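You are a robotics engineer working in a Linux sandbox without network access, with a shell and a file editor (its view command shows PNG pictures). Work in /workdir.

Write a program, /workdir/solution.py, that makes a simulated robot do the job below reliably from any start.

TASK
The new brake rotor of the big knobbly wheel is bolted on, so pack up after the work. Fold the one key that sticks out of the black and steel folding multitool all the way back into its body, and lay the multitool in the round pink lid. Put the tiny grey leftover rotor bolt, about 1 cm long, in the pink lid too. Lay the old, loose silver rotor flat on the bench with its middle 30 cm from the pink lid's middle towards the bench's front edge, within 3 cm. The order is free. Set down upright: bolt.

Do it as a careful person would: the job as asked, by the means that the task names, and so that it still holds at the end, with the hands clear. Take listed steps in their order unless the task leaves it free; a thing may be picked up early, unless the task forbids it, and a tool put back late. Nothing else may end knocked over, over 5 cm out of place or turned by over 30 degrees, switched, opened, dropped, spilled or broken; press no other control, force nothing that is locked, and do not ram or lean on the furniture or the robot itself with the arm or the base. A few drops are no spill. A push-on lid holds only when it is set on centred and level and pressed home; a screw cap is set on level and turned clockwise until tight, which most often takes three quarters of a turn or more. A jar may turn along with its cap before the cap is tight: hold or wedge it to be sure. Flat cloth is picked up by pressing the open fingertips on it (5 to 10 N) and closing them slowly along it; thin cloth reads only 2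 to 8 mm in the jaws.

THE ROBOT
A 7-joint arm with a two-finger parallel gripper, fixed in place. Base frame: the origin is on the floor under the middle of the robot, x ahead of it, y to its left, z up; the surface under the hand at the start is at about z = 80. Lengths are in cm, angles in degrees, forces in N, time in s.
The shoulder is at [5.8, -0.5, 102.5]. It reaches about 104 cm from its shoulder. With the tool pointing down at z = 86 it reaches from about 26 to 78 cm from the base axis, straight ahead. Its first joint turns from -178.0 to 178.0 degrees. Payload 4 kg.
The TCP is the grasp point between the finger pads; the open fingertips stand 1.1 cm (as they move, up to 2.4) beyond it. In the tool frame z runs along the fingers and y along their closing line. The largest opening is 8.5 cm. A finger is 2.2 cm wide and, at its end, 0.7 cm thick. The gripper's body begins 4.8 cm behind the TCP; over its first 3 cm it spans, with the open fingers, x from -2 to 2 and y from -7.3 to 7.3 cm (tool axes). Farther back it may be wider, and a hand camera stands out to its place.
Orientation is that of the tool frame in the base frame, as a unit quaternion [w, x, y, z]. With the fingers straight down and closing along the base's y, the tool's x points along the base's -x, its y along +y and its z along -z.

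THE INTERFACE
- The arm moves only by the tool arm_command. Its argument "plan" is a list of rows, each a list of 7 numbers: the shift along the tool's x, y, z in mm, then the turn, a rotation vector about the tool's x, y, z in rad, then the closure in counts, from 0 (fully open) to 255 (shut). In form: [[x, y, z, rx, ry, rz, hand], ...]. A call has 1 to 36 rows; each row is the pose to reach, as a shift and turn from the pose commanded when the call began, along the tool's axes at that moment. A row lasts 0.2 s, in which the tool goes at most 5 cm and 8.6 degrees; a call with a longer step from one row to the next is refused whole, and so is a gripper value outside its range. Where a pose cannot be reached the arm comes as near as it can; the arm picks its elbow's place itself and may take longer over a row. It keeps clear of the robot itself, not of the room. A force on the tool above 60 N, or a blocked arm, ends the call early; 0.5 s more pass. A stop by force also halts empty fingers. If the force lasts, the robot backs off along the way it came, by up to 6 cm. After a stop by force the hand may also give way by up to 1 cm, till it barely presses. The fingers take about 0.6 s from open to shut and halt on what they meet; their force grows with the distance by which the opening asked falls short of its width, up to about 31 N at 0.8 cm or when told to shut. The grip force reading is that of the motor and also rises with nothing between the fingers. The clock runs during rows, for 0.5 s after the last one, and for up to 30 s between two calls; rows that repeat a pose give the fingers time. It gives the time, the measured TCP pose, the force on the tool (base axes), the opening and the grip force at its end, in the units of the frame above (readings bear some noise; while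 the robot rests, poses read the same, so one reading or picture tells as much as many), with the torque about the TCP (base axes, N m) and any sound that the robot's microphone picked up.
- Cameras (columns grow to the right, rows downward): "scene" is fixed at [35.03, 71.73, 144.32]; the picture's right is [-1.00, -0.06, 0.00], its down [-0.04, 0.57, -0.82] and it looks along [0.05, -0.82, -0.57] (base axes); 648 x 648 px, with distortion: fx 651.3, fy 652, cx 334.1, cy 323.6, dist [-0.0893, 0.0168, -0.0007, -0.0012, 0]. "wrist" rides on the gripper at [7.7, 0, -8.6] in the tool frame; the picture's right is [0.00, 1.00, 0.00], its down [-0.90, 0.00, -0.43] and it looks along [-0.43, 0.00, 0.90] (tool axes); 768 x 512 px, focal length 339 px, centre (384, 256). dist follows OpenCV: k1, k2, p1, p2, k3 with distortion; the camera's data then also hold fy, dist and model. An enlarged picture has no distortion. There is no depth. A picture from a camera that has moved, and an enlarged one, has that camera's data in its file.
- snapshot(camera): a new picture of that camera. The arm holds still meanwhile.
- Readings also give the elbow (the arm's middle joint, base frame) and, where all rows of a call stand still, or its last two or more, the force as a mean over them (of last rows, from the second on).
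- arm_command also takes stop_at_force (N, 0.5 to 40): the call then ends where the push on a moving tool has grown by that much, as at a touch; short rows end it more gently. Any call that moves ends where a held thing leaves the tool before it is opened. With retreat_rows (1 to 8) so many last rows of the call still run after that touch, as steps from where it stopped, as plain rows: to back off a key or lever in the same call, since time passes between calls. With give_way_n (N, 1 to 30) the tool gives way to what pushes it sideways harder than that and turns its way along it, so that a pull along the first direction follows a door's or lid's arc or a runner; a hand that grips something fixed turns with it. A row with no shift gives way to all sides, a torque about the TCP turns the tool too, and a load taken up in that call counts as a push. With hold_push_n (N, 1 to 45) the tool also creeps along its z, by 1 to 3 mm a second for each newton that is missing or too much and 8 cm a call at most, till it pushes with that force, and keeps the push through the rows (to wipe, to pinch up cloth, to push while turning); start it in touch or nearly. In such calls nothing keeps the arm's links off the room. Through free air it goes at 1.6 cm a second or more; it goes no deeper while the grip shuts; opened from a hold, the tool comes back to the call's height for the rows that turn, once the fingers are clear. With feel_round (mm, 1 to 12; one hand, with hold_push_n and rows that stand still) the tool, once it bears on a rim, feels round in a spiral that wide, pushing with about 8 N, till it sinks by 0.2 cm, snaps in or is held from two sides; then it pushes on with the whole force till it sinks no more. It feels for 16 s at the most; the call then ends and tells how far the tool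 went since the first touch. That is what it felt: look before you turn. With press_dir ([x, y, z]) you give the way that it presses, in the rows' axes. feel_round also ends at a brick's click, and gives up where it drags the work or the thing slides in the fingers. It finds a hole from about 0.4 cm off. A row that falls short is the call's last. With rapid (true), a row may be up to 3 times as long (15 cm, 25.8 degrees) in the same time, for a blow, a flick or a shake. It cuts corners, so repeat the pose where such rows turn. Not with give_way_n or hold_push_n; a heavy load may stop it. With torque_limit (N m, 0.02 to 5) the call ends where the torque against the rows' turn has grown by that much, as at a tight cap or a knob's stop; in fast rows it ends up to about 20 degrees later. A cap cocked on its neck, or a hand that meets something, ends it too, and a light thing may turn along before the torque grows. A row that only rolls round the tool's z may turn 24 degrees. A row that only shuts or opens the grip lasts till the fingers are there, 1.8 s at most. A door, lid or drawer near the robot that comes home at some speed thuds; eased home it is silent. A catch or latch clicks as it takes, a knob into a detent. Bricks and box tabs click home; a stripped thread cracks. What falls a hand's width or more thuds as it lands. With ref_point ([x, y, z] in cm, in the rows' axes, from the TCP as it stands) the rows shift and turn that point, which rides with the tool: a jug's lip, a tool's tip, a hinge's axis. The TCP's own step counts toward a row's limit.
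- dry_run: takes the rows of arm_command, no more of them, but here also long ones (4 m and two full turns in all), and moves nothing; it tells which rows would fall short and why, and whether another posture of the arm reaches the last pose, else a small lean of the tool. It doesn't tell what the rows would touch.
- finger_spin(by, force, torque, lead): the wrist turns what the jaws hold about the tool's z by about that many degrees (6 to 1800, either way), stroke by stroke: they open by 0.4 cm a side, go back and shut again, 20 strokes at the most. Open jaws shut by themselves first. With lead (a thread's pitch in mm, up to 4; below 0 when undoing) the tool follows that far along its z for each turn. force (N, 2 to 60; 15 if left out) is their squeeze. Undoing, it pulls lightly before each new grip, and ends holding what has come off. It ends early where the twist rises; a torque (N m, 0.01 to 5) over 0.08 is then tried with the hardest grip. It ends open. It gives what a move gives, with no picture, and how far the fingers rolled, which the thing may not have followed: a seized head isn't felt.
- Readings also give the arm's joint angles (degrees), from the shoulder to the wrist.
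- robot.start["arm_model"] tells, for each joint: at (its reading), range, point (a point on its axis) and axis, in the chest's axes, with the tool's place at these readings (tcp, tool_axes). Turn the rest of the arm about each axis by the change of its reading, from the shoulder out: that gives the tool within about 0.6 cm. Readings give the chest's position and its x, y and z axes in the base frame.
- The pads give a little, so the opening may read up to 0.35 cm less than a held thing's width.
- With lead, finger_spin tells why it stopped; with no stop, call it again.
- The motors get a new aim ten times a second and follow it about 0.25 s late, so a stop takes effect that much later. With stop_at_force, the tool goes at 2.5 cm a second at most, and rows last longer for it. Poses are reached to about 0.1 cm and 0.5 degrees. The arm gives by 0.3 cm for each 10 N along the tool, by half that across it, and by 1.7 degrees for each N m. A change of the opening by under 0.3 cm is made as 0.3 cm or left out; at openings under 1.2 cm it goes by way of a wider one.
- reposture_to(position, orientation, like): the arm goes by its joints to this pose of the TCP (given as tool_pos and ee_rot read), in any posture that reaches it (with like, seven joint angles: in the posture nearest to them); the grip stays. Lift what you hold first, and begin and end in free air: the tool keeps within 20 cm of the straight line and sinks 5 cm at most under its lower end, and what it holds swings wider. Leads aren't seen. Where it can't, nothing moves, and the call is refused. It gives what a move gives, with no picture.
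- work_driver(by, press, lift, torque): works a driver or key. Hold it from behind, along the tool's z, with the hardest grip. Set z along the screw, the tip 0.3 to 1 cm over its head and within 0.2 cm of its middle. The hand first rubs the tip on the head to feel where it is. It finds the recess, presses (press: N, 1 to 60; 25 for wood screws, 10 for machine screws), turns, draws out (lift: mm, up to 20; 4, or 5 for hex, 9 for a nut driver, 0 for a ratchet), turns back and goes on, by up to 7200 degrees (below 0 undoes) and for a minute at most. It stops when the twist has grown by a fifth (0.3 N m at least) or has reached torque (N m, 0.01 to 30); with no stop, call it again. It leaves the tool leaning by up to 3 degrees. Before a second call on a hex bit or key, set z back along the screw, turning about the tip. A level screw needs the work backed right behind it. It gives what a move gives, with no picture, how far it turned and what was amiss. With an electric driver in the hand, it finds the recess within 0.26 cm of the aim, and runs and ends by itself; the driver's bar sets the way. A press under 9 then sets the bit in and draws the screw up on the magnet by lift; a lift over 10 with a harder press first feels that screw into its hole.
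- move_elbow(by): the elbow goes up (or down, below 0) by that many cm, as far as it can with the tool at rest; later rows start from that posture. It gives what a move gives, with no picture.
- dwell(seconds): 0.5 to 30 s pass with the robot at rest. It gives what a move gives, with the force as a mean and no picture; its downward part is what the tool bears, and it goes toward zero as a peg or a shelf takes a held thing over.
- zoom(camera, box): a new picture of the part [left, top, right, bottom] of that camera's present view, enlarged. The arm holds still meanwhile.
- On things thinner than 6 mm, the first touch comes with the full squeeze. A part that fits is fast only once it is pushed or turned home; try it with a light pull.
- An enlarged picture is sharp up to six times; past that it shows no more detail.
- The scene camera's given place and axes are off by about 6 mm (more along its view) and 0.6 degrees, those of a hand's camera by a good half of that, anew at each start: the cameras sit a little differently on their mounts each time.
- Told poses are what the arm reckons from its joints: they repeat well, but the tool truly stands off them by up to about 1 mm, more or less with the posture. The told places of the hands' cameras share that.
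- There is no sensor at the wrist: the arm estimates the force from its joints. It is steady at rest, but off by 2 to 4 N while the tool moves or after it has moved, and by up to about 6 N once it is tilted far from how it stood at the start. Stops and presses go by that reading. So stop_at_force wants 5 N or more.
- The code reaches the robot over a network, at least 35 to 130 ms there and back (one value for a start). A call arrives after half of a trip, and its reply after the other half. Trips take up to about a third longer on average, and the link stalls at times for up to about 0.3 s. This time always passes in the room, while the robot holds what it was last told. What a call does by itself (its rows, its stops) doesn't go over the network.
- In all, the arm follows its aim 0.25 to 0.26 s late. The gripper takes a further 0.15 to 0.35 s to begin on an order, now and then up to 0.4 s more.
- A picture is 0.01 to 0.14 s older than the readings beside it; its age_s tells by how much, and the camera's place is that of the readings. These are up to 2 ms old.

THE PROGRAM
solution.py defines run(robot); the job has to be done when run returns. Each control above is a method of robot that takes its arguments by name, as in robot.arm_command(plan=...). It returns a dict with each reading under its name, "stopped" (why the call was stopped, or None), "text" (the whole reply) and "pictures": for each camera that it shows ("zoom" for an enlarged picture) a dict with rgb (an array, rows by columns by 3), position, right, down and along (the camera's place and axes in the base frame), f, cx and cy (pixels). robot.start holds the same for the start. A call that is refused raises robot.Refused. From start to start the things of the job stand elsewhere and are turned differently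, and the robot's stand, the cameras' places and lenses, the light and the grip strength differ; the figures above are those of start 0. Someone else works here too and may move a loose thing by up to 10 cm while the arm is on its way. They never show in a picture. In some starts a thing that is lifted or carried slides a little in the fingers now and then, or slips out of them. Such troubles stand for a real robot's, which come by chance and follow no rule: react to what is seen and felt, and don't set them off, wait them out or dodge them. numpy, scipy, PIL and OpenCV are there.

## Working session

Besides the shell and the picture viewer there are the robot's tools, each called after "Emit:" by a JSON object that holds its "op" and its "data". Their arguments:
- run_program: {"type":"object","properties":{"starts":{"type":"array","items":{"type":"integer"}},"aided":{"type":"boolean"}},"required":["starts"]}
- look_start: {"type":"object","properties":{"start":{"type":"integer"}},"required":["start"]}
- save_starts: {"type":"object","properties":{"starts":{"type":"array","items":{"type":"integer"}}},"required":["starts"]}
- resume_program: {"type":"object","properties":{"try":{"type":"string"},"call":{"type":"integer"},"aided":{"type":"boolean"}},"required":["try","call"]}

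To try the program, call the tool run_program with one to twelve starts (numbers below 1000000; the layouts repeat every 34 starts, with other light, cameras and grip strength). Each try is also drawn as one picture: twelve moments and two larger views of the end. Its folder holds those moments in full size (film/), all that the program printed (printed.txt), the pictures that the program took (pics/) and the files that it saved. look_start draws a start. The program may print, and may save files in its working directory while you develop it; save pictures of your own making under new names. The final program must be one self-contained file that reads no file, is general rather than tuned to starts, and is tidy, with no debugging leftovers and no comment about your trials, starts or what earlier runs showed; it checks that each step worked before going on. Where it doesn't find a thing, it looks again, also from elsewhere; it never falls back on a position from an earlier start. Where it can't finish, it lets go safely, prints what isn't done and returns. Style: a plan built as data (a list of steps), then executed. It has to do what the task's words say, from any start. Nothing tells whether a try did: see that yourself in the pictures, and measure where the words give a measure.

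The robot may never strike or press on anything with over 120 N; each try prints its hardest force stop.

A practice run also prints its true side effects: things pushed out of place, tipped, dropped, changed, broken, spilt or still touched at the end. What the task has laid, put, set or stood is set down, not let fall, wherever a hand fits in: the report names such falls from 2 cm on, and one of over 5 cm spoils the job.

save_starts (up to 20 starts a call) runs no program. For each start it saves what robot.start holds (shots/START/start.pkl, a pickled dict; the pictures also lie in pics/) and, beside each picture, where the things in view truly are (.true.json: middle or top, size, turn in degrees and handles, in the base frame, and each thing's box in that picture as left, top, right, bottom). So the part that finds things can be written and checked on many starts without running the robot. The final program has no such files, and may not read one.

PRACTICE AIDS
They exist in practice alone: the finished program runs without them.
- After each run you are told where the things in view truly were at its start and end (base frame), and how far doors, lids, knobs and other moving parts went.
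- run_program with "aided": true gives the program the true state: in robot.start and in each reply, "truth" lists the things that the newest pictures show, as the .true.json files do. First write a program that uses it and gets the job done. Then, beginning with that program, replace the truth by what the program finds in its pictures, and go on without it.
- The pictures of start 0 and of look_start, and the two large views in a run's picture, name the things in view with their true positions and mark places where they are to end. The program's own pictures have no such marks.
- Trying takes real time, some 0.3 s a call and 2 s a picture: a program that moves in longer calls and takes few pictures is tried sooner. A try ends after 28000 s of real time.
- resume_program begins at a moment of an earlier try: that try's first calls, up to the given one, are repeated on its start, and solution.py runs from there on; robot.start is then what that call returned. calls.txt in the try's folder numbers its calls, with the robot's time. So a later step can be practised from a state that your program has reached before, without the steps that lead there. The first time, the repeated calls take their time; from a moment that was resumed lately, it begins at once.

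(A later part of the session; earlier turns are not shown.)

```bash
cd /workdir && cat > summ.py <<'E'
import json,pickle,glob,os
for s in range(34):
    if not os.path.exists(f'shots/{s}'): continue
    d=pickle.load(open(f'shots/{s}/start.pkl','rb'))
    T={}
    for c in ('scene','wrist'):
        for t in json.load(open(f'shots/{s}/pics/000_{c}.true.json'))['things']:
            T.setdefault(t['name'],t)
    print('---',s,d['tool_pos'],d['ee_rot'],d['chest position'],d['pictures']['scene']['position'], d['pictures']['wrist']['f'])
    for n,t in T.items():
        if 'key' in n and abs(t['now'])<1: continue
        print('   ',n,{k:v for k,v in t.items() if k not in('name','box','moves','shut_open')})
E
python3 summ.py
```

```text
--- 0 [52.18, 9.23, 99.78] [0.0, 0.0, 1.0, 0.0] [-0.0, -0.0, 102.47] [ 35.03  71.73 144.32] 339.4
    star key {'centre': [38.6, 1.9, 81.4], 'axis': [-0.64, 0.77, 0.0], 'pivot': [37.6, 1.1, 80.7], 'now': 152.0}
    folding multitool {'centre': [35.7, -1.5, 80.7], 'size': [7.6, 3.9, 1.4], 'yaw': 39.0, 'tilt': 0, 'foot_top_z': [80.0, 81.4]}
    pink lid {'top': [76.6, -32.8, 80.2], 'size': [12.0, 12.0], 'yaw': -90.0}
    slotted brake rotor {'centre': [65.0, 15.0, 80.1], 'size': [16.0, 16.0, 0.2], 'yaw': -90.0, 'tilt': 0, 'foot_top_z': [80.0, 80.2]}
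    front bench boards {'top': [45.0, 0.0, 80.0], 'size': [124.0, 28.0], 'yaw': -90.0}
    mountain bike wheel {'centre': [91.3, -0.1, 116.5], 'size': [74.6, 74.6, 9.4], 'yaw': -88.0, 'tilt': 75, 'foot_top_z': [79.2, 153.7]}
--- 1 [48.68, 24.16, 102.58] [0.0, 0.001, 1.0, 0.0] [0.0, -0.01, 102.49] [ 33.8  -46.61 146.62] 339.4
    star key {'centre': [62.0, 20.6, 81.4], 'axis': [-0.77, -0.64, 0.0], 'pivot': [62.8, 19.6, 80.7], 'now': 152.0}
    folding multitool {'centre': [65.4, 17.8, 80.7], 'size': [7.6, 3.9, 1.4], 'yaw': 130.0, 'tilt': 0, 'foot_top_z': [80.0, 81.4]}
    pink lid {'top': [73.8, 34.5, 80.2], 'size': [12.0, 12.0], 'yaw': -45.0}
    spare bolt {'centre': [42.2, 9.0, 80.5], 'size': [0.9, 0.9, 1.1], 'yaw': 21.0, 'tilt': 0, 'foot_top_z': [80.0, 81.1]}
    slotted brake rotor {'centre': [31.8, 60.1, 80.1], 'size': [16.0, 16.0, 0.2], 'yaw': -45.0, 'tilt': 0, 'foot_top_z': [80.0, 80.2]}
    front bench boards {'top': [28.3, 35.4, 80.0], 'size': [124.0, 28.0], 'yaw': -45.0}
    pink tub lid {'centre': [73.8, 34.5, 80.6], 'size': [19.5, 19.5, 1.2], 'yaw': -45.0, 'tilt': 0, 'foot_top_z': [80.0, 81.2]}
    cable adjuster {'centre': [79.2, 43.8, 80.4], 'size': [3.0, 0.9, 0.9], 'yaw': 177.0, 'tilt': 5, 'foot_top_z': [79.9, 80.9]}
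    combination pliers {'centre': [86.1, 28.6, 80.5], 'size': [17.0, 3.9, 1.3], 'yaw': -128.0, 'tilt': 0, 'foot_top_z': [79.9, 81.1]}
    pliers handle {'centre': [87.1, 27.1, 80.5], 'axis': [0.0, 0.0, 1.0], 'pivot': [88.7, 30.8, 80.5], 'now': 0.0}
--- 2 [30.76, 34.18, 106.32] [0.0, -0.001, 1.0, 0.0] [-0.0, -0.01, 102.47] [  3.87 100.16 151.47] 339.4
    star key {'centre': [40.1, 40.4, 81.4], 'axis': [0.95, 0.32, 0.0], 'pivot': [39.7, 41.7, 80.7], 'now': 152.0}
    folding multitool {'centre': [38.0, 44.4, 80.7], 'size': [7.6, 3.9, 1.4], 'yaw': -71.0, 'tilt': 0, 'foot_top_z': [80.0, 81.4]}
    pink lid {'top': [77.3, 38.1, 80.2], 'size': [12.0, 12.0], 'yaw': -45.0}
    spare bolt {'centre': [51.8, 13.4, 80.5], 'size': [0.9, 0.9, 1.1], 'yaw': -115.0, 'tilt': 0, 'foot_top_z': [80.0, 81.1]}
    slotted brake rotor {'centre': [35.3, 63.7, 80.1], 'size': [16.0, 16.0, 0.2], 'yaw': -45.0, 'tilt': 0, 'foot_top_z': [80.0, 80.2]}
    front bench boards {'top': [31.8, 38.9, 80.0], 'size': [124.0, 28.0], 'yaw': -45.0}
--- 3 [44.72, 10.7, 108.98] [0.0, 0.0, 1.0, 0.0] [0.0, 0.0, 102.47] [-28.46  77.25 139.27] 339.4
    star key {'centre': [38.2, 46.8, 81.4], 'axis': [-0.9, -0.43, 0.0], 'pivot': [38.7, 45.7, 80.7], 'now': 152.0}
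    folding multitool {'centre': [40.8, 43.2, 80.7], 'size': [7.6, 3.9, 1.4], 'yaw': 115.0, 'tilt': 0, 'foot_top_z': [80.0, 81.4]}
    pink lid {'top': [77.3, 38.1, 80.2], 'size': [12.0, 12.0], 'yaw': -45.0}
    spare bolt {'centre': [46.0, 22.6, 80.5], 'size': [0.9, 0.9, 1.1], 'yaw': -64.0, 'tilt': 0, 'foot_top_z': [80.0, 81.1]}
    slotted brake rotor {'centre': [35.3, 63.7, 80.1], 'size': [16.0, 16.0, 0.2], 'yaw': -45.0, 'tilt': 0, 'foot_top_z': [80.0, 80.2]}
    front bench boards {'top': [31.8, 38.9, 80.0], 'size': [124.0, 28.0], 'yaw': -45.0}
--- 4 [45.94, 1.36, 108.17] [0.0, 0.001, 1.0, 0.0] [0.01, 0.01, 102.49] [-10.14  61.47 169.33] 339.4
    star key {'centre': [50.7, 27.1, 81.4], 'axis': [0.72, 0.69, 0.0], 'pivot': [49.8, 28.0, 80.7], 'now': 152.0}
    folding multitool {'centre': [47.1, 29.7, 80.7], 'size': [7.6, 3.9, 1.4], 'yaw': -46.0, 'tilt': 0, 'foot_top_z': [80.0, 81.4]}
    pink lid {'top': [77.3, 38.1, 80.2], 'size': [12.0, 12.0], 'yaw': -45.0}
    spare bolt {'centre': [49.6, 11.9, 80.5], 'size': [0.9, 0.9, 1.1], 'yaw': -124.0, 'tilt': 0, 'foot_top_z': [80.0, 81.1]}
    slotted brake rotor {'centre': [35.8, 63.0, 80.1], 'size': [16.0, 16.0, 0.2], 'yaw': 133.0, 'tilt': 0, 'foot_top_z': [80.0, 80.2]}
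    front bench boards {'top': [31.8, 38.9, 80.0], 'size': [124.0, 28.0], 'yaw': -45.0}
--- 5 [20.88, 41.0, 107.87] [0.0, 0.0, 1.0, 0.0] [0.02, 0.0, 102.48] [ 96.93  -7.14 151.92] 339.4
    star key {'centre': [49.1, 15.3, 81.4], 'axis': [0.38, 0.92, 0.0], 'pivot': [47.9, 15.8, 80.7], 'now': 152.0}
    folding multitool {'centre': [44.7, 16.3, 80.7], 'size': [7.6, 3.9, 1.4], 'yaw': -23.0, 'tilt': 0, 'foot_top_z': [80.0, 81.4]}
    pink lid {'top': [73.8, 34.5, 80.2], 'size': [12.0, 12.0], 'yaw': -45.0}
    spare bolt {'centre': [52.7, 12.7, 80.5], 'size': [0.9, 0.9, 1.1], 'yaw': -150.0, 'tilt': 0, 'foot_top_z': [80.0, 81.1]}
    slotted brake rotor {'centre': [31.8, 60.1, 80.1], 'size': [16.0, 16.0, 0.2], 'yaw': -45.0, 'tilt': 0, 'foot_top_z': [80.0, 80.2]}
    front bench boards {'top': [28.3, 35.4, 80.0], 'size': [124.0, 28.0], 'yaw': -45.0}
--- 6 [46.51, 28.14, 102.13] [0.0, 0.0, 1.0, 0.0] [-0.01, -0.01, 102.48] [-21.1  65.7 159.2] 339.4
    star key {'centre': [28.8, 34.1, 81.4], 'axis': [0.27, 0.96, 0.0], 'pivot': [27.5, 34.5, 80.7], 'now': 152.0}
    folding multitool {'centre': [24.3, 34.5, 80.7], 'size': [7.6, 3.9, 1.4], 'yaw': -15.0, 'tilt': 0, 'foot_top_z': [80.0, 81.4]}
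    pink lid {'top': [73.8, 34.5, 80.2], 'size': [12.0, 12.0], 'yaw': -45.0}
    spare bolt {'centre': [37.9, 27.0, 80.5], 'size': [0.9, 0.9, 1.1], 'yaw': 0.0, 'tilt': 0, 'foot_top_z': [80.0, 81.1]}
    slotted brake rotor {'centre': [31.8, 60.1, 80.1], 'size': [16.0, 16.0, 0.2], 'yaw': -45.0, 'tilt': 0, 'foot_top_z': [80.0, 80.2]}
    front bench boards {'top': [28.3, 35.4, 80.0], 'size': [124.0, 28.0], 'yaw': -45.0}
    pink tub lid {'centre': [73.8, 34.5, 80.6], 'size': [19.5, 19.5, 1.2], 'yaw': -45.0, 'tilt': 0, 'foot_top_z': [80.0, 81.2]}
    cable adjuster {'centre': [79.2, 43.8, 80.4], 'size': [3.0, 0.9, 0.9], 'yaw': 177.0, 'tilt': 5, 'foot_top_z': [79.9, 80.9]}
    combination pliers {'centre': [86.1, 28.6, 80.5], 'size': [17.0, 3.9, 1.3], 'yaw': -128.0, 'tilt': 0, 'foot_top_z': [79.9, 81.1]}
--- 7 [53.24, 3.47, 103.15] [0.0, 0.0, 1.0, 0.0] [-0.01, -0.01, 102.48] [  13.19 -103.37  161.75] 339.4
    star key {'centre': [54.7, -21.8, 81.4], 'axis': [1.0, 0.09, 0.0], 'pivot': [54.6, -20.5, 80.7], 'now': 152.0}
    folding multitool {'centre': [53.5, -17.5, 80.7], 'size': [7.6, 3.9, 1.4], 'yaw': -85.0, 'tilt': 0, 'foot_top_z': [80.0, 81.4]}
    pink lid {'top': [71.6, -27.8, 80.2], 'size': [12.0, 12.0], 'yaw': -90.0}
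    spare bolt {'centre': [47.5, -11.0, 80.5], 'size': [0.9, 0.9, 1.1], 'yaw': 159.0, 'tilt': 0, 'foot_top_z': [80.0, 81.1]}
    slotted brake rotor {'centre': [60.0, 20.0, 80.1], 'size': [16.0, 16.0, 0.2], 'yaw': -90.0, 'tilt': 0, 'foot_top_z': [80.0, 80.2]}
    front bench boards {'top': [40.0, 5.0, 80.0], 'size': [124.0, 28.0], 'yaw': -90.0}
    rotor bolt {'centre': [83.6, 2.6, 117.1], 'size': [0.9, 0.9, 1.1], 'yaw': -88.0, 'tilt': 75, 'foot_top_z': [116.5, 117.7]}
    wavy brake rotor {'centre': [83.4, 4.8, 117.3], 'size': [16.0, 16.0, 0.2], 'yaw': -88.0, 'tilt': 75, 'foot_top_z': [109.5, 125.0]}
    mountain bike wheel {'centre': [86.3, 4.9, 116.5], 'size': [74.6, 74.6, 9.4], 'yaw': -88.0, 'tilt': 75, 'foot_top_z': [79.2, 153.7]}
--- 8 [22.87, -39.05, 109.5] [0.0, 0.0, 1.0, 0.0] [-0.01, 0.0, 102.49] [ 51.66  67.6  153.29] 339.4
    star key {'centre': [46.0, -24.6, 81.4], 'axis': [0.71, -0.7, 0.0], 'pivot': [46.9, -23.7, 80.7], 'now': 152.0}
    folding multitool {'centre': [48.5, -20.9, 80.7], 'size': [7.6, 3.9, 1.4], 'yaw': -135.0, 'tilt': 0, 'foot_top_z': [80.0, 81.4]}
    pink lid {'top': [71.6, -27.8, 80.2], 'size': [12.0, 12.0], 'yaw': -90.0}
    spare bolt {'centre': [33.6, -34.6, 80.5], 'size': [0.9, 0.9, 1.1], 'yaw': -26.0, 'tilt': 0, 'foot_top_z': [80.0, 81.1]}
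    slotted brake rotor {'centre': [58.4, 21.0, 80.1], 'size': [16.0, 16.0, 0.2], 'yaw': 23.0, 'tilt': 0, 'foot_top_z': [80.0, 80.2]}
    front bench boards {'top': [40.0, 5.0, 80.0], 'size': [124.0, 28.0], 'yaw': -90.0}
--- 9 [47.88, 22.61, 102.38] [0.0, 0.0, 1.0, 0.0] [0.01, -0.0, 102.49] [-37.27  58.47 141.48] 339.4
    star key {'centre': [44.2, 18.3, 81.4], 'axis': [0.61, -0.79, 0.0], 'pivot': [45.2, 19.1, 80.7], 'now': 152.0}
    folding multitool {'centre': [47.2, 21.6, 80.7], 'size': [7.6, 3.9, 1.4], 'yaw': -143.0, 'tilt': 0, 'foot_top_z': [80.0, 81.4]}
    pink lid {'top': [77.3, 38.1, 80.2], 'size': [12.0, 12.0], 'yaw': -45.0}
    spare bolt {'centre': [55.2, 14.9, 80.5], 'size': [0.9, 0.9, 1.1], 'yaw': -25.0, 'tilt': 0, 'foot_top_z': [80.0, 81.1]}
    slotted brake rotor {'centre': [35.3, 63.7, 80.1], 'size': [16.0, 16.0, 0.2], 'yaw': -45.0, 'tilt': 0, 'foot_top_z': [80.0, 80.2]}
    front bench boards {'top': [31.8, 38.9, 80.0], 'size': [124.0, 28.0], 'yaw': -45.0}
    pink tub lid {'centre': [77.3, 38.1, 80.6], 'size': [19.5, 19.5, 1.2], 'yaw': -45.0, 'tilt': 0, 'foot_top_z': [80.0, 81.2]}
--- 10 [29.05, 37.48, 102.18] [0.0, 0.0, 1.0, -0.001] [0.01, -0.01, 102.48] [ 84.75 -27.12 142.28] 339.4
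    star key {'centre': [39.1, 43.3, 81.4], 'axis': [-0.58, -0.81, 0.0], 'pivot': [40.2, 42.5, 80.7], 'now': 152.0}
    folding multitool {'centre': [43.2, 41.4, 80.7], 'size': [7.6, 3.9, 1.4], 'yaw': 144.0, 'tilt': 0, 'foot_top_z': [80.0, 81.4]}
    pink lid {'top': [73.8, 34.5, 80.2], 'size': [12.0, 12.0], 'yaw': -45.0}
    spare bolt {'centre': [56.5, 21.9, 80.5], 'size': [0.9, 0.9, 1.1], 'yaw': 116.0, 'tilt': 0, 'foot_top_z': [80.0, 81.1]}
    slotted brake rotor {'centre': [30.2, 61.0, 80.1], 'size': [16.0, 16.0, 0.2], 'yaw': -49.0, 'tilt': 0, 'foot_top_z': [80.0, 80.2]}
    front bench boards {'top': [28.3, 35.4, 80.0], 'size': [124.0, 28.0], 'yaw': -45.0}
    rotor bolt {'centre': [59.5, 65.0, 115.3], 'size': [0.9, 0.9, 1.1], 'yaw': -43.0, 'tilt': 75, 'foot_top_z': [114.7, 115.9]}
    wavy brake rotor {'centre': [59.1, 66.0, 117.3], 'size': [16.0, 16.0, 0.2], 'yaw': -43.0, 'tilt': 75, 'foot_top_z': [109.5, 125.0]}
--- 11 [46.03, 1.94, 102.33] [0.002, 0.002, 1.0, 0.0] [-0.0, -0.02, 102.48] [  6.08 116.29 185.34] 339.4
    star key {'centre': [39.5, 33.5, 81.4], 'axis': [-0.42, 0.91, 0.0], 'pivot': [38.3, 32.9, 80.7], 'now': 152.0}
    folding multitool {'centre': [35.9, 30.9, 80.7], 'size': [7.6, 3.9, 1.4], 'yaw': 25.0, 'tilt': 0, 'foot_top_z': [80.0, 81.4]}
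    pink lid {'top': [73.8, 34.5, 80.2], 'size': [12.0, 12.0], 'yaw': -45.0}
    spare bolt {'centre': [53.0, 10.3, 80.5], 'size': [0.9, 0.9, 1.1], 'yaw': -71.0, 'tilt': 0, 'foot_top_z': [80.0, 81.1]}
    slotted brake rotor {'centre': [32.6, 59.2, 80.1], 'size': [16.0, 16.0, 0.2], 'yaw': -39.0, 'tilt': 0, 'foot_top_z': [80.0, 80.2]}
    front bench boards {'top': [28.3, 35.4, 80.0], 'size': [124.0, 28.0], 'yaw': -45.0}
--- 12 [25.7, 42.4, 101.79] [0.0, -0.001, 1.0, 0.0] [0.01, 0.01, 102.47] [ 89.56 -51.65 174.21] 339.4
    star key {'centre': [60.3, 14.8, 81.4], 'axis': [0.69, 0.73, 0.0], 'pivot': [59.3, 15.6, 80.7], 'now': 152.0}
    folding multitool {'centre': [56.5, 17.2, 80.7], 'size': [7.6, 3.9, 1.4], 'yaw': -43.0, 'tilt': 0, 'foot_top_z': [80.0, 81.4]}
    pink lid {'top': [80.9, 34.5, 80.2], 'size': [12.0, 12.0], 'yaw': -45.0}
    spare bolt {'centre': [47.4, 30.5, 80.5], 'size': [0.9, 0.9, 1.1], 'yaw': -85.0, 'tilt': 0, 'foot_top_z': [80.0, 81.1]}
    slotted brake rotor {'centre': [38.9, 60.1, 80.1], 'size': [16.0, 16.0, 0.2], 'yaw': -45.0, 'tilt': 0, 'foot_top_z': [80.0, 80.2]}
    front bench boards {'top': [35.4, 35.4, 80.0], 'size': [124.0, 28.0], 'yaw': -45.0}
--- 13 [24.16, 39.12, 109.3] [0.0, -0.001, 1.0, 0.001] [0.01, -0.01, 102.47] [122.46 -44.91 156.14] 339.4
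    star key {'centre': [56.1, 23.5, 81.4], 'axis': [0.25, 0.97, 0.0], 'pivot': [54.8, 23.8, 80.7], 'now': 152.0}
    folding multitool {'centre': [51.6, 23.8, 80.7], 'size': [7.6, 3.9, 1.4], 'yaw': -14.0, 'tilt': 0, 'foot_top_z': [80.0, 81.4]}
    pink lid {'top': [77.3, 31.0, 80.2], 'size': [12.0, 12.0], 'yaw': -45.0}
    spare bolt {'centre': [41.0, 21.2, 80.5], 'size': [0.9, 0.9, 1.1], 'yaw': 40.0, 'tilt': 0, 'foot_top_z': [80.0, 81.1]}
    slotted brake rotor {'centre': [35.3, 56.6, 80.1], 'size': [16.0, 16.0, 0.2], 'yaw': -45.0, 'tilt': 0, 'foot_top_z': [80.0, 80.2]}
    front bench boards {'top': [31.8, 31.8, 80.0], 'size': [124.0, 28.0], 'yaw': -45.0}
--- 14 [15.37, 43.31, 104.24] [0.0, 0.0, 1.0, 0.0] [0.01, -0.02, 102.49] [ 65.   -59.26 176.65] 339.4
    star key {'centre': [59.7, 25.2, 81.4], 'axis': [-0.65, 0.76, 0.0], 'pivot': [58.7, 24.4, 80.7], 'now': 152.0}
    folding multitool {'centre': [56.9, 21.7, 80.7], 'size': [7.6, 3.9, 1.4], 'yaw': 41.0, 'tilt': 0, 'foot_top_z': [80.0, 81.4]}
    pink lid {'top': [73.8, 34.5, 80.2], 'size': [12.0, 12.0], 'yaw': -45.0}
    spare bolt {'centre': [40.5, 20.3, 80.5], 'size': [0.9, 0.9, 1.1], 'yaw': -80.0, 'tilt': 0, 'foot_top_z': [80.0, 81.1]}
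    slotted brake rotor {'centre': [31.8, 60.1, 80.1], 'size': [16.0, 16.0, 0.2], 'yaw': -45.0, 'tilt': 0, 'foot_top_z': [80.0, 80.2]}
    front bench boards {'top': [28.3, 35.4, 80.0], 'size': [124.0, 28.0], 'yaw': -45.0}
--- 15 [41.63, 10.25, 110.23] [0.001, 0.0, 1.0, 0.0] [0.01, -0.0, 102.49] [ -1.92 -62.6  151.11] 339.4
    star key {'centre': [35.6, -23.9, 81.4], 'axis': [-0.33, 0.94, 0.0], 'pivot': [34.4, -24.3, 80.7], 'now': 152.0}
    folding multitool {'centre': [31.7, -26.1, 80.7], 'size': [7.6, 3.9, 1.4], 'yaw': 19.0, 'tilt': 0, 'foot_top_z': [80.0, 81.4]}
    pink lid {'top': [71.6, -27.8, 80.2], 'size': [12.0, 12.0], 'yaw': -90.0}
    spare bolt {'centre': [45.7, -37.1, 80.5], 'size': [0.9, 0.9, 1.1], 'yaw': -129.0, 'tilt': 0, 'foot_top_z': [80.0, 81.1]}
    slotted brake rotor {'centre': [60.0, 20.0, 80.1], 'size': [16.0, 16.0, 0.2], 'yaw': -90.0, 'tilt': 0, 'foot_top_z': [80.0, 80.2]}
    front bench boards {'top': [40.0, 5.0, 80.0], 'size': [124.0, 28.0], 'yaw': -90.0}
    rotor bolt {'centre': [83.0, 6.0, 115.4], 'size': [0.9, 0.9, 1.1], 'yaw': -88.0, 'tilt': 75, 'foot_top_z': [114.8, 116.0]}
    wavy brake rotor {'centre': [83.4, 4.8, 117.3], 'size': [16.0, 16.0, 0.2], 'yaw': -88.0, 'tilt': 75, 'foot_top_z': [109.5, 125.0]}
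--- 16 [37.04, 28.48, 108.74] [0.0, 0.001, 1.0, 0.0] [0.0, -0.01, 102.47] [107.33  18.57 154.38] 339.4
    star key {'centre': [30.9, 22.6, 81.4], 'axis': [0.83, -0.56, 0.0], 'pivot': [31.7, 23.6, 80.7], 'now': 152.0}
    folding multitool {'centre': [32.7, 26.7, 80.7], 'size': [7.6, 3.9, 1.4], 'yaw': -124.0, 'tilt': 0, 'foot_top_z': [80.0, 81.4]}
    pink lid {'top': [73.8, 34.5, 80.2], 'size': [12.0, 12.0], 'yaw': -45.0}
    spare bolt {'centre': [58.1, 1.6, 80.5], 'size': [0.9, 0.9, 1.1], 'yaw': 60.0, 'tilt': 0, 'foot_top_z': [80.0, 81.1]}
    slotted brake rotor {'centre': [31.8, 60.1, 80.1], 'size': [16.0, 16.0, 0.2], 'yaw': -45.0, 'tilt': 0, 'foot_top_z': [80.0, 80.2]}
    front bench boards {'top': [28.3, 35.4, 80.0], 'size': [124.0, 28.0], 'yaw': -45.0}
< truncated lines 135-140 >
...-45.0, 'tilt': 0, 'foot_top_z': [80.0, 80.2]}
    front bench boards {'top': [28.3, 35.4, 80.0], 'size': [124.0, 28.0], 'yaw': -45.0}
--- 18 [42.47, 15.74, 102.99] [0.0, -0.001, 1.0, 0.0] [0.0, -0.01, 102.47] [ 65.44 -32.26 147.71] 339.4
    star key {'centre': [43.7, 18.0, 81.4], 'axis': [-0.82, -0.57, 0.0], 'pivot': [44.4, 16.9, 80.7], 'now': 152.0}
    folding multitool {'centre': [46.9, 14.8, 80.7], 'size': [7.6, 3.9, 1.4], 'yaw': 125.0, 'tilt': 0, 'foot_top_z': [80.0, 81.4]}
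    pink lid {'top': [73.8, 41.6, 80.2], 'size': [12.0, 12.0], 'yaw': -45.0}
    spare bolt {'centre': [55.8, 33.3, 80.5], 'size': [0.9, 0.9, 1.1], 'yaw': -109.0, 'tilt': 0, 'foot_top_z': [80.0, 81.1]}
    slotted brake rotor {'centre': [31.8, 67.2, 80.1], 'size': [16.0, 16.0, 0.2], 'yaw': -45.0, 'tilt': 0, 'foot_top_z': [80.0, 80.2]}
--- 19 [45.85, 3.67, 108.59] [0.001, 0.0, 1.0, -0.001] [-0.0, -0.0, 102.47] [-24.61  78.01 144.22] 339.4
    star key {'centre': [52.4, 12.0, 81.4], 'axis': [0.08, -1.0, 0.0], 'pivot': [53.7, 12.1, 80.7], 'now': 152.0}
    folding multitool {'centre': [56.7, 13.2, 80.7], 'size': [7.6, 3.9, 1.4], 'yaw': -175.0, 'tilt': 0, 'foot_top_z': [80.0, 81.4]}
    pink lid {'top': [77.3, 38.1, 80.2], 'size': [12.0, 12.0], 'yaw': -45.0}
    spare bolt {'centre': [50.7, 20.7, 80.5], 'size': [0.9, 0.9, 1.1], 'yaw': 116.0, 'tilt': 0, 'foot_top_z': [80.0, 81.1]}
    slotted brake rotor {'centre': [35.3, 63.7, 80.1], 'size': [16.0, 16.0, 0.2], 'yaw': -45.0, 'tilt': 0, 'foot_top_z': [80.0, 80.2]}
    front bench boards {'top': [31.8, 38.9, 80.0], 'size': [124.0, 28.0], 'yaw': -45.0}
--- 20 [32.8, 29.05, 108.02] [0.0, 0.001, 1.0, 0.001] [0.01, -0.0, 102.47] [-15.34  89.15 144.74] 339.4
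    star key {'centre': [36.1, 44.2, 81.4], 'axis': [-1.0, -0.06, 0.0], 'pivot': [36.1, 42.9, 80.7], 'now': 152.0}
    folding multitool {'centre': [37.1, 39.8, 80.7], 'size': [7.6, 3.9, 1.4], 'yaw': 93.0, 'tilt': 0, 'foot_top_z': [80.0, 81.4]}
    pink lid {'top': [70.3, 38.0, 80.2], 'size': [12.0, 12.0], 'yaw': -45.0}
    spare bolt {'centre': [63.6, 12.0, 80.5], 'size': [0.9, 0.9, 1.1], 'yaw': 143.0, 'tilt': 0, 'foot_top_z': [80.0, 81.1]}
    slotted brake rotor {'centre': [26.0, 63.3, 80.1], 'size': [16.0, 16.0, 0.2], 'yaw': -114.0, 'tilt': 0, 'foot_top_z': [80.0, 80.2]}
    front bench boards {'top': [24.7, 38.9, 80.0], 'size': [124.0, 28.0], 'yaw': -45.0}
--- 21 [45.99, 0.26, 108.39] [0.0, 0.001, 1.0, 0.0] [-0.0, 0.01, 102.49] [ 21.72 -62.11 161.59] 339.4
    star key {'centre': [36.9, -33.9, 81.4], 'axis': [0.98, 0.18, 0.0], 'pivot': [36.6, -32.6, 80.7], 'now': 152.0}
    folding multitool {'centre': [35.3, -29.7, 80.7], 'size': [7.6, 3.9, 1.4], 'yaw': -80.0, 'tilt': 0, 'foot_top_z': [80.0, 81.4]}
    pink lid {'top': [71.6, -27.8, 80.2], 'size': [12.0, 12.0], 'yaw': -90.0}
    spare bolt {'centre': [46.3, -38.3, 80.5], 'size': [0.9, 0.9, 1.1], 'yaw': 124.0, 'tilt': 0, 'foot_top_z': [80.0, 81.1]}
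    slotted brake rotor {'centre': [59.4, 20.4, 80.1], 'size': [16.0, 16.0, 0.2], 'yaw': -175.0, 'tilt': 0, 'foot_top_z': [80.0, 80.2]}
    front bench boards {'top': [40.0, 5.0, 80.0], 'size': [124.0, 28.0], 'yaw': -90.0}
    rotor bolt {'centre': [83.1, 3.8, 115.3], 'size': [0.9, 0.9, 1.1], 'yaw': -88.0, 'tilt': 75, 'foot_top_z': [114.7, 115.9]}
    wavy brake rotor {'centre': [83.4, 4.8, 117.3], 'size': [16.0, 16.0, 0.2], 'yaw': -88.0, 'tilt': 75, 'foot_top_z': [109.5, 125.0]}
    mountain bike wheel {'centre': [86.3, 4.9, 116.5], 'size': [74.6, 74.6, 9.4], 'yaw': -88.0, 'tilt': 75, 'foot_top_z': [79.2, 153.7]}
--- 22 [20.01, 41.39, 107.01] [0.0, 0.0, 1.0, 0.0] [0.0, -0.01, 102.48] [106.45  -1.04 141.63] 339.4
    star key {'centre': [26.9, 24.6, 81.4], 'axis': [-0.94, 0.34, 0.0], 'pivot': [26.5, 23.4, 80.7], 'now': 152.0}
    folding multitool {'centre': [26.2, 20.2, 80.7], 'size': [7.6, 3.9, 1.4], 'yaw': 70.0, 'tilt': 0, 'foot_top_z': [80.0, 81.4]}
    pink lid {'top': [70.3, 38.1, 80.2], 'size': [12.0, 12.0], 'yaw': -45.0}
    spare bolt {'centre': [40.4, 14.2, 80.5], 'size': [0.9, 0.9, 1.1], 'yaw': -92.0, 'tilt': 0, 'foot_top_z': [80.0, 81.1]}
    slotted brake rotor {'centre': [28.3, 63.7, 80.1], 'size': [16.0, 16.0, 0.2], 'yaw': -45.0, 'tilt': 0, 'foot_top_z': [80.0, 80.2]}
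    front bench boards {'top': [24.7, 38.9, 80.0], 'size': [124.0, 28.0], 'yaw': -45.0}
--- 23 [35.1, -29.68, 100.07] [0.0, 0.0, 1.0, 0.0] [0.01, -0.0, 102.47] [ 74.98  67.74 151.97] 339.4
    star key {'centre': [38.3, -24.6, 81.4], 'axis': [0.76, 0.65, 0.0], 'pivot': [37.4, -23.6, 80.7], 'now': 152.0}
    folding multitool {'centre': [34.8, -21.8, 80.7], 'size': [7.6, 3.9, 1.4], 'yaw': -50.0, 'tilt': 0, 'foot_top_z': [80.0, 81.4]}
    pink lid {'top': [71.6, -22.8, 80.2], 'size': [12.0, 12.0], 'yaw': -90.0}
    spare bolt {'centre': [50.5, -23.1, 80.5], 'size': [0.9, 0.9, 1.1], 'yaw': 124.0, 'tilt': 0, 'foot_top_z': [80.0, 81.1]}
    slotted brake rotor {'centre': [60.0, 25.0, 80.1], 'size': [16.0, 16.0, 0.2], 'yaw': -90.0, 'tilt': 0, 'foot_top_z': [80.0, 80.2]}
    front bench boards {'top': [40.0, 10.0, 80.0], 'size': [124.0, 28.0], 'yaw': -90.0}
    pink rag {'centre': [59.6, -51.9, 81.4], 'corners': [[71.0, -45.3, 80.5], [56.2, -37.2, 80.7], [51.5, -60.5, 80.6], [57.7, -66.2, 80.6]], 'top_z': 84.8, 'own_corners': [[59.9, -36.9, 80.3], [57.5, -61.9, 80.3], [57.7, -66.2, 80.6], [71.0, -45.3, 80.5]], 'lies_open': 0.38}
    pink tub lid {'centre': [71.6, -22.8, 80.6], 'size': [19.5, 19.5, 1.2], 'yaw': -90.0, 'tilt': 0, 'foot_top_z': [80.0, 81.2]}
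--- 24 [9.08, 45.06, 102.96] [0.0, 0.002, 1.0, 0.0] [-0.01, -0.01, 102.5] [ 76.76  -5.48 166.97] 339.4
    star key {'centre': [32.8, 26.9, 81.4], 'axis': [-0.27, 0.96, 0.0], 'pivot': [31.6, 26.5, 80.7], 'now': 152.0}
    folding multitool {'centre': [28.8, 24.9, 80.7], 'size': [7.6, 3.9, 1.4], 'yaw': 16.0, 'tilt': 0, 'foot_top_z': [80.0, 81.4]}
    pink lid {'top': [70.3, 38.1, 80.2], 'size': [12.0, 12.0], 'yaw': -45.0}
    spare bolt {'centre': [58.1, 8.3, 80.5], 'size': [0.9, 0.9, 1.1], 'yaw': 30.0, 'tilt': 0, 'foot_top_z': [80.0, 81.1]}
    slotted brake rotor {'centre': [28.3, 63.7, 80.1], 'size': [16.0, 16.0, 0.2], 'yaw': -45.0, 'tilt': 0, 'foot_top_z': [80.0, 80.2]}
    front bench boards {'top': [24.7, 38.9, 80.0], 'size': [124.0, 28.0], 'yaw': -45.0}
--- 25 [13.88, 44.55, 106.11] [0.0, 0.001, 1.0, -0.001] [0.02, 0.01, 102.47] [ 77.32 -24.33 155.56] 339.4
    star key {'centre': [39.5, 21.3, 81.4], 'axis': [0.61, 0.79, 0.0], 'pivot': [38.5, 22.1, 80.7], 'now': 152.0}
    folding multitool {'centre': [35.5, 23.3, 80.7], 'size': [7.6, 3.9, 1.4], 'yaw': -37.0, 'tilt': 0, 'foot_top_z': [80.0, 81.4]}
    pink lid {'top': [73.8, 34.5, 80.2], 'size': [12.0, 12.0], 'yaw': -45.0}
    spare bolt {'centre': [61.7, 5.1, 80.5], 'size': [0.9, 0.9, 1.1], 'yaw': -137.0, 'tilt': 0, 'foot_top_z': [80.0, 81.1]}
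    slotted brake rotor {'centre': [31.8, 60.1, 80.1], 'size': [16.0, 16.0, 0.2], 'yaw': -45.0, 'tilt': 0, 'foot_top_z': [80.0, 80.2]}
    front bench boards {'top': [28.3, 35.4, 80.0], 'size': [124.0, 28.0], 'yaw': -45.0}
--- 26 [45.77, 4.48, 106.66] [0.0, -0.001, 1.0, 0.0] [-0.01, 0.02, 102.49] [ -7.86  89.53 151.13] 339.4
    star key {'centre': [42.9, 27.5, 81.4], 'axis': [-0.03, -1.0, 0.0], 'pivot': [44.2, 27.4, 80.7], 'now': 152.0}
    folding multitool {'centre': [47.4, 28.2, 80.7], 'size': [7.6, 3.9, 1.4], 'yaw': 178.0, 'tilt': 0, 'foot_top_z': [80.0, 81.4]}
    pink lid {'top': [77.3, 38.1, 80.2], 'size': [12.0, 12.0], 'yaw': -45.0}
    spare bolt {'centre': [60.0, 31.8, 80.5], 'size': [0.9, 0.9, 1.1], 'yaw': 117.0, 'tilt': 0, 'foot_top_z': [80.0, 81.1]}
    slotted brake rotor {'centre': [36.5, 63.2, 80.1], 'size': [16.0, 16.0, 0.2], 'yaw': -142.0, 'tilt': 0, 'foot_top_z': [80.0, 80.2]}
    front bench boards {'top': [31.8, 38.9, 80.0], 'size': [124.0, 28.0], 'yaw': -45.0}
--- 27 [38.21, 25.58, 109.63] [0.0, -0.001, 1.0, 0.0] [-0.02, -0.01, 102.48] [ 78.83 -66.35 164.99] 339.4
    star key {'centre': [56.2, 12.4, 81.4], 'axis': [-0.85, -0.53, 0.0], 'pivot': [56.8, 11.3, 80.7], 'now': 152.0}
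    folding multitool {'centre': [59.2, 9.1, 80.7], 'size': [7.6, 3.9, 1.4], 'yaw': 122.0, 'tilt': 0, 'foot_top_z': [80.0, 81.4]}
    pink lid {'top': [80.9, 34.5, 80.2], 'size': [12.0, 12.0], 'yaw': -45.0}
    spare bolt {'centre': [51.4, 13.7, 80.5], 'size': [0.9, 0.9, 1.1], 'yaw': -7.0, 'tilt': 0, 'foot_top_z': [80.0, 81.1]}
    slotted brake rotor {'centre': [38.9, 60.1, 80.1], 'size': [16.0, 16.0, 0.2], 'yaw': -45.0, 'tilt': 0, 'foot_top_z': [80.0, 80.2]}
    front bench boards {'top': [35.3, 35.4, 80.0], 'size': [124.0, 28.0], 'yaw': -45.0}
--- 28 [42.6, 17.25, 107.64] [-0.001, 0.001, 1.0, 0.0] [-0.01, -0.0, 102.48] [ 21.6  -76.13 151.87] 339.4
    star key {'centre': [40.2, -8.4, 81.4], 'axis': [0.12, -0.99, 0.0], 'pivot': [41.5, -8.2, 80.7], 'now': 152.0}
    folding multitool {'centre': [44.5, -7.0, 80.7], 'size': [7.6, 3.9, 1.4], 'yaw': -173.0, 'tilt': 0, 'foot_top_z': [80.0, 81.4]}
    pink lid {'top': [71.6, -32.8, 80.2], 'size': [12.0, 12.0], 'yaw': -90.0}
    spare bolt {'centre': [37.8, -45.9, 80.5], 'size': [0.9, 0.9, 1.1], 'yaw': -166.0, 'tilt': 0, 'foot_top_z': [80.0, 81.1]}
    slotted brake rotor {'centre': [60.3, 15.8, 80.1], 'size': [16.0, 16.0, 0.2], 'yaw': 94.0, 'tilt': 0, 'foot_top_z': [80.0, 80.2]}
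    front bench boards {'top': [40.0, 0.0, 80.0], 'size': [124.0, 28.0], 'yaw': -90.0}
    rotor bolt {'centre': [83.0, 1.0, 115.4], 'size': [0.9, 0.9, 1.1], 'yaw': -88.0, 'tilt': 75, 'foot_top_z': [114.8, 116.0]}
--- 29 [48.83, 0.92, 102.17] [0.001, 0.0, 1.0, 0.0] [0.0, -0.01, 102.47] [ 26.98  94.65 158.33] 339.4
    star key {'centre': [33.0, 14.6, 81.4], 'axis': [0.9, 0.44, 0.0], 'pivot': [32.4, 15.7, 80.7], 'now': 152.0}
    folding multitool {'centre': [30.3, 18.2, 80.7], 'size': [7.6, 3.9, 1.4], 'yaw': -64.0, 'tilt': 0, 'foot_top_z': [80.0, 81.4]}
    pink lid {'top': [77.4, 31.0, 80.2], 'size': [12.0, 12.0], 'yaw': -45.0}
    spare bolt {'centre': [66.4, 8.4, 80.5], 'size': [0.9, 0.9, 1.1], 'yaw': -13.0, 'tilt': 0, 'foot_top_z': [80.0, 81.1]}
    slotted brake rotor {'centre': [35.4, 56.6, 80.1], 'size': [16.0, 16.0, 0.2], 'yaw': -45.0, 'tilt': 0, 'foot_top_z': [80.0, 80.2]}
    front bench boards {'top': [31.8, 31.8, 80.0], 'size': [124.0, 28.0], 'yaw': -45.0}
--- 30 [25.82, 38.01, 107.36] [0.0, 0.0, 1.0, 0.0] [0.01, -0.01, 102.48] [ 54.32 -22.06 168.08] 339.4
    star key {'centre': [42.2, 13.5, 81.4], 'axis': [0.27, -0.96, 0.0], 'pivot': [43.4, 13.9, 80.7], 'now': 152.0}
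    folding multitool {'centre': [46.2, 15.5, 80.7], 'size': [7.6, 3.9, 1.4], 'yaw': -164.0, 'tilt': 0, 'foot_top_z': [80.0, 81.4]}
    pink lid {'top': [73.8, 34.5, 80.2], 'size': [12.0, 12.0], 'yaw': -45.0}
    spare bolt {'centre': [52.0, 11.1, 80.5], 'size': [0.9, 0.9, 1.1], 'yaw': 6.0, 'tilt': 0, 'foot_top_z': [80.0, 81.1]}
    slotted brake rotor {'centre': [31.8, 60.1, 80.1], 'size': [16.0, 16.0, 0.2], 'yaw': -45.0, 'tilt': 0, 'foot_top_z': [80.0, 80.2]}
    front bench boards {'top': [28.3, 35.4, 80.0], 'size': [124.0, 28.0], 'yaw': -45.0}
    rotor bolt {'centre': [58.0, 66.5, 115.4], 'size': [0.9, 0.9, 1.1], 'yaw': -43.0, 'tilt': 75, 'foot_top_z': [114.8, 116.0]}
    wavy brake rotor {'centre': [59.1, 66.0, 117.3], 'size': [16.0, 16.0, 0.2], 'yaw': -43.0, 'tilt': 75, 'foot_top_z': [109.5, 125.0]}
--- 31 [46.09, 13.19, 99.74] [0.001, 0.0, 1.0, 0.001] [0.01, 0.0, 102.46] [112.92 -49.98 163.04] 339.4
    star key {'centre': [28.5, 15.2, 81.4], 'axis': [0.97, -0.23, 0.0], 'pivot': [28.8, 16.5, 80.7], 'now': 152.0}
    folding multitool {'centre': [28.7, 19.7, 80.7], 'size': [7.6, 3.9, 1.4], 'yaw': -103.0, 'tilt': 0, 'foot_top_z': [80.0, 81.4]}
    pink lid {'top': [73.8, 34.5, 80.2], 'size': [12.0, 12.0], 'yaw': -45.0}
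    spare bolt {'centre': [51.7, 1.9, 80.5], 'size': [0.9, 0.9, 1.1], 'yaw': 109.0, 'tilt': 0, 'foot_top_z': [80.0, 81.1]}
    slotted brake rotor {'centre': [31.8, 60.1, 80.1], 'size': [16.0, 16.0, 0.2], 'yaw': -45.0, 'tilt': 0, 'foot_top_z': [80.0, 80.2]}
    front bench boards {'top': [28.3, 35.4, 80.0], 'size': [124.0, 28.0], 'yaw': -45.0}
    pink tub lid {'centre': [73.8, 34.5, 80.6], 'size': [19.5, 19.5, 1.2], 'yaw': -45.0, 'tilt': 0, 'foot_top_z': [80.0, 81.2]}
    pink rag {'centre': [85.9, 5.5, 81.4], 'corners': [[89.3, 18.2, 80.5], [73.1, 13.4, 80.7], [86.2, -6.3, 80.6], [94.7, -6.0, 80.6]], 'top_z': 84.8, 'own_corners': [[75.5, 16.2, 80.3], [91.5, -3.0, 80.3], [94.7, -6.0, 80.6], [89.3, 18.2, 80.5]], 'lies_open': 0.38}
--- 32 [53.54, -9.2, 100.38] [0.0, 0.0, 1.0, 0.0] [0.01, 0.0, 102.49] [ 12.04 118.85 177.52] 339.4
    star key {'centre': [34.1, 24.2, 81.4], 'axis': [-0.22, 0.98, 0.0], 'pivot': [32.8, 24.0, 80.7], 'now': 152.0}
    folding multitool {'centre': [30.0, 22.5, 80.7], 'size': [7.6, 3.9, 1.4], 'yaw': 13.0, 'tilt': 0, 'foot_top_z': [80.0, 81.4]}
    pink lid {'top': [73.8, 34.5, 80.2], 'size': [12.0, 12.0], 'yaw': -45.0}
    spare bolt {'centre': [59.6, 13.6, 80.5], 'size': [0.9, 0.9, 1.1], 'yaw': 133.0, 'tilt': 0, 'foot_top_z': [80.0, 81.1]}
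    slotted brake rotor {'centre': [31.8, 60.1, 80.1], 'size': [16.0, 16.0, 0.2], 'yaw': -45.0, 'tilt': 0, 'foot_top_z': [80.0, 80.2]}
    front bench boards {'top': [28.3, 35.4, 80.0], 'size': [124.0, 28.0], 'yaw': -45.0}
    pink rag {'centre': [85.9, 5.4, 81.4], 'corners': [[89.3, 18.1, 80.5], [73.1, 13.4, 80.7], [86.2, -6.4, 80.6], [94.7, -6.0, 80.6]], 'top_z': 84.8, 'own_corners': [[75.5, 16.2, 80.3], [91.5, -3.1, 80.3], [94.7, -6.0, 80.6], [89.3, 18.1, 80.5]], 'lies_open': 0.38}
--- 33 [53.46, 9.53, 101.21] [-0.001, 0.002, 1.0, 0.0] [-0.0, -0.01, 102.47] [-30.69  58.78 157.8 ] 339.4
    star key {'centre': [35.5, 21.2, 81.4], 'axis': [0.29, 0.96, 0.0], 'pivot': [34.2, 21.6, 80.7], 'now': 152.0}
    folding multitool {'centre': [31.0, 21.7, 80.7], 'size': [7.6, 3.9, 1.4], 'yaw': -17.0, 'tilt': 0, 'foot_top_z': [80.0, 81.4]}
    pink lid {'top': [73.8, 34.5, 80.2], 'size': [12.0, 12.0], 'yaw': -45.0}
    spare bolt {'centre': [45.6, 16.6, 80.5], 'size': [0.9, 0.9, 1.1], 'yaw': 3.0, 'tilt': 0, 'foot_top_z': [80.0, 81.1]}
    slotted brake rotor {'centre': [30.3, 60.6, 80.1], 'size': [16.0, 16.0, 0.2], 'yaw': -39.0, 'tilt': 0, 'foot_top_z': [80.0, 80.2]}
    front bench boards {'top': [28.3, 35.4, 80.0], 'size': [124.0, 28.0], 'yaw': -45.0}
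    pink rag {'centre': [85.9, 5.5, 81.4], 'corners': [[89.3, 18.2, 80.5], [73.1, 13.4, 80.7], [86.2, -6.3, 80.6], [94.7, -6.0, 80.6]], 'top_z': 84.8, 'own_corners': [[75.5, 16.2, 80.3], [91.5, -3.0, 80.3], [94.7, -6.0, 80.6], [89.3, 18.2, 80.5]], 'lies_open': 0.38}
    pink tub lid {'centre': [73.8, 34.5, 80.6], 'size': [19.5, 19.5, 1.2], 'yaw': -45.0, 'tilt': 0, 'foot_top_z': [80.0, 81.2]}
    combination pliers {'centre': [86.1, 28.6, 80.5], 'size': [17.0, 3.9, 1.3], 'yaw': -128.0, 'tilt': 0, 'foot_top_z': [79.9, 81.1]}
    pliers handle {'centre': [87.1, 27.1, 80.5], 'axis': [0.0, 0.0, 1.0], 'pivot': [88.7, 30.8, 80.5], 'now': 0.0}
```

```bash
cd /workdir && python3 -c "
import cv2,numpy as np
for name,ss in (('a',[1,2,3,4,5,6]),('b',[7,8,9,10,11,12])):
    ims=[cv2.imread(f'shots/{s}/pics/000_scene.png') for s in ss]
    cv2.imwrite(f'/tmp/m_{name}.png',np.vstack([np.hstack(ims[:3]),np.hstack(ims[3:])]))
ims=[cv2.imread(f'shots/{s}/pics/000_wrist.png') for s in [1,6,9,23,31,33]]
cv2.imwrite(f'/tmp/m_w.png',np.vstack([np.hstack(ims[:2]),np.hstack(ims[2:4]),np.hstack(ims[4:])]))
"
```

```text
(no output)
```

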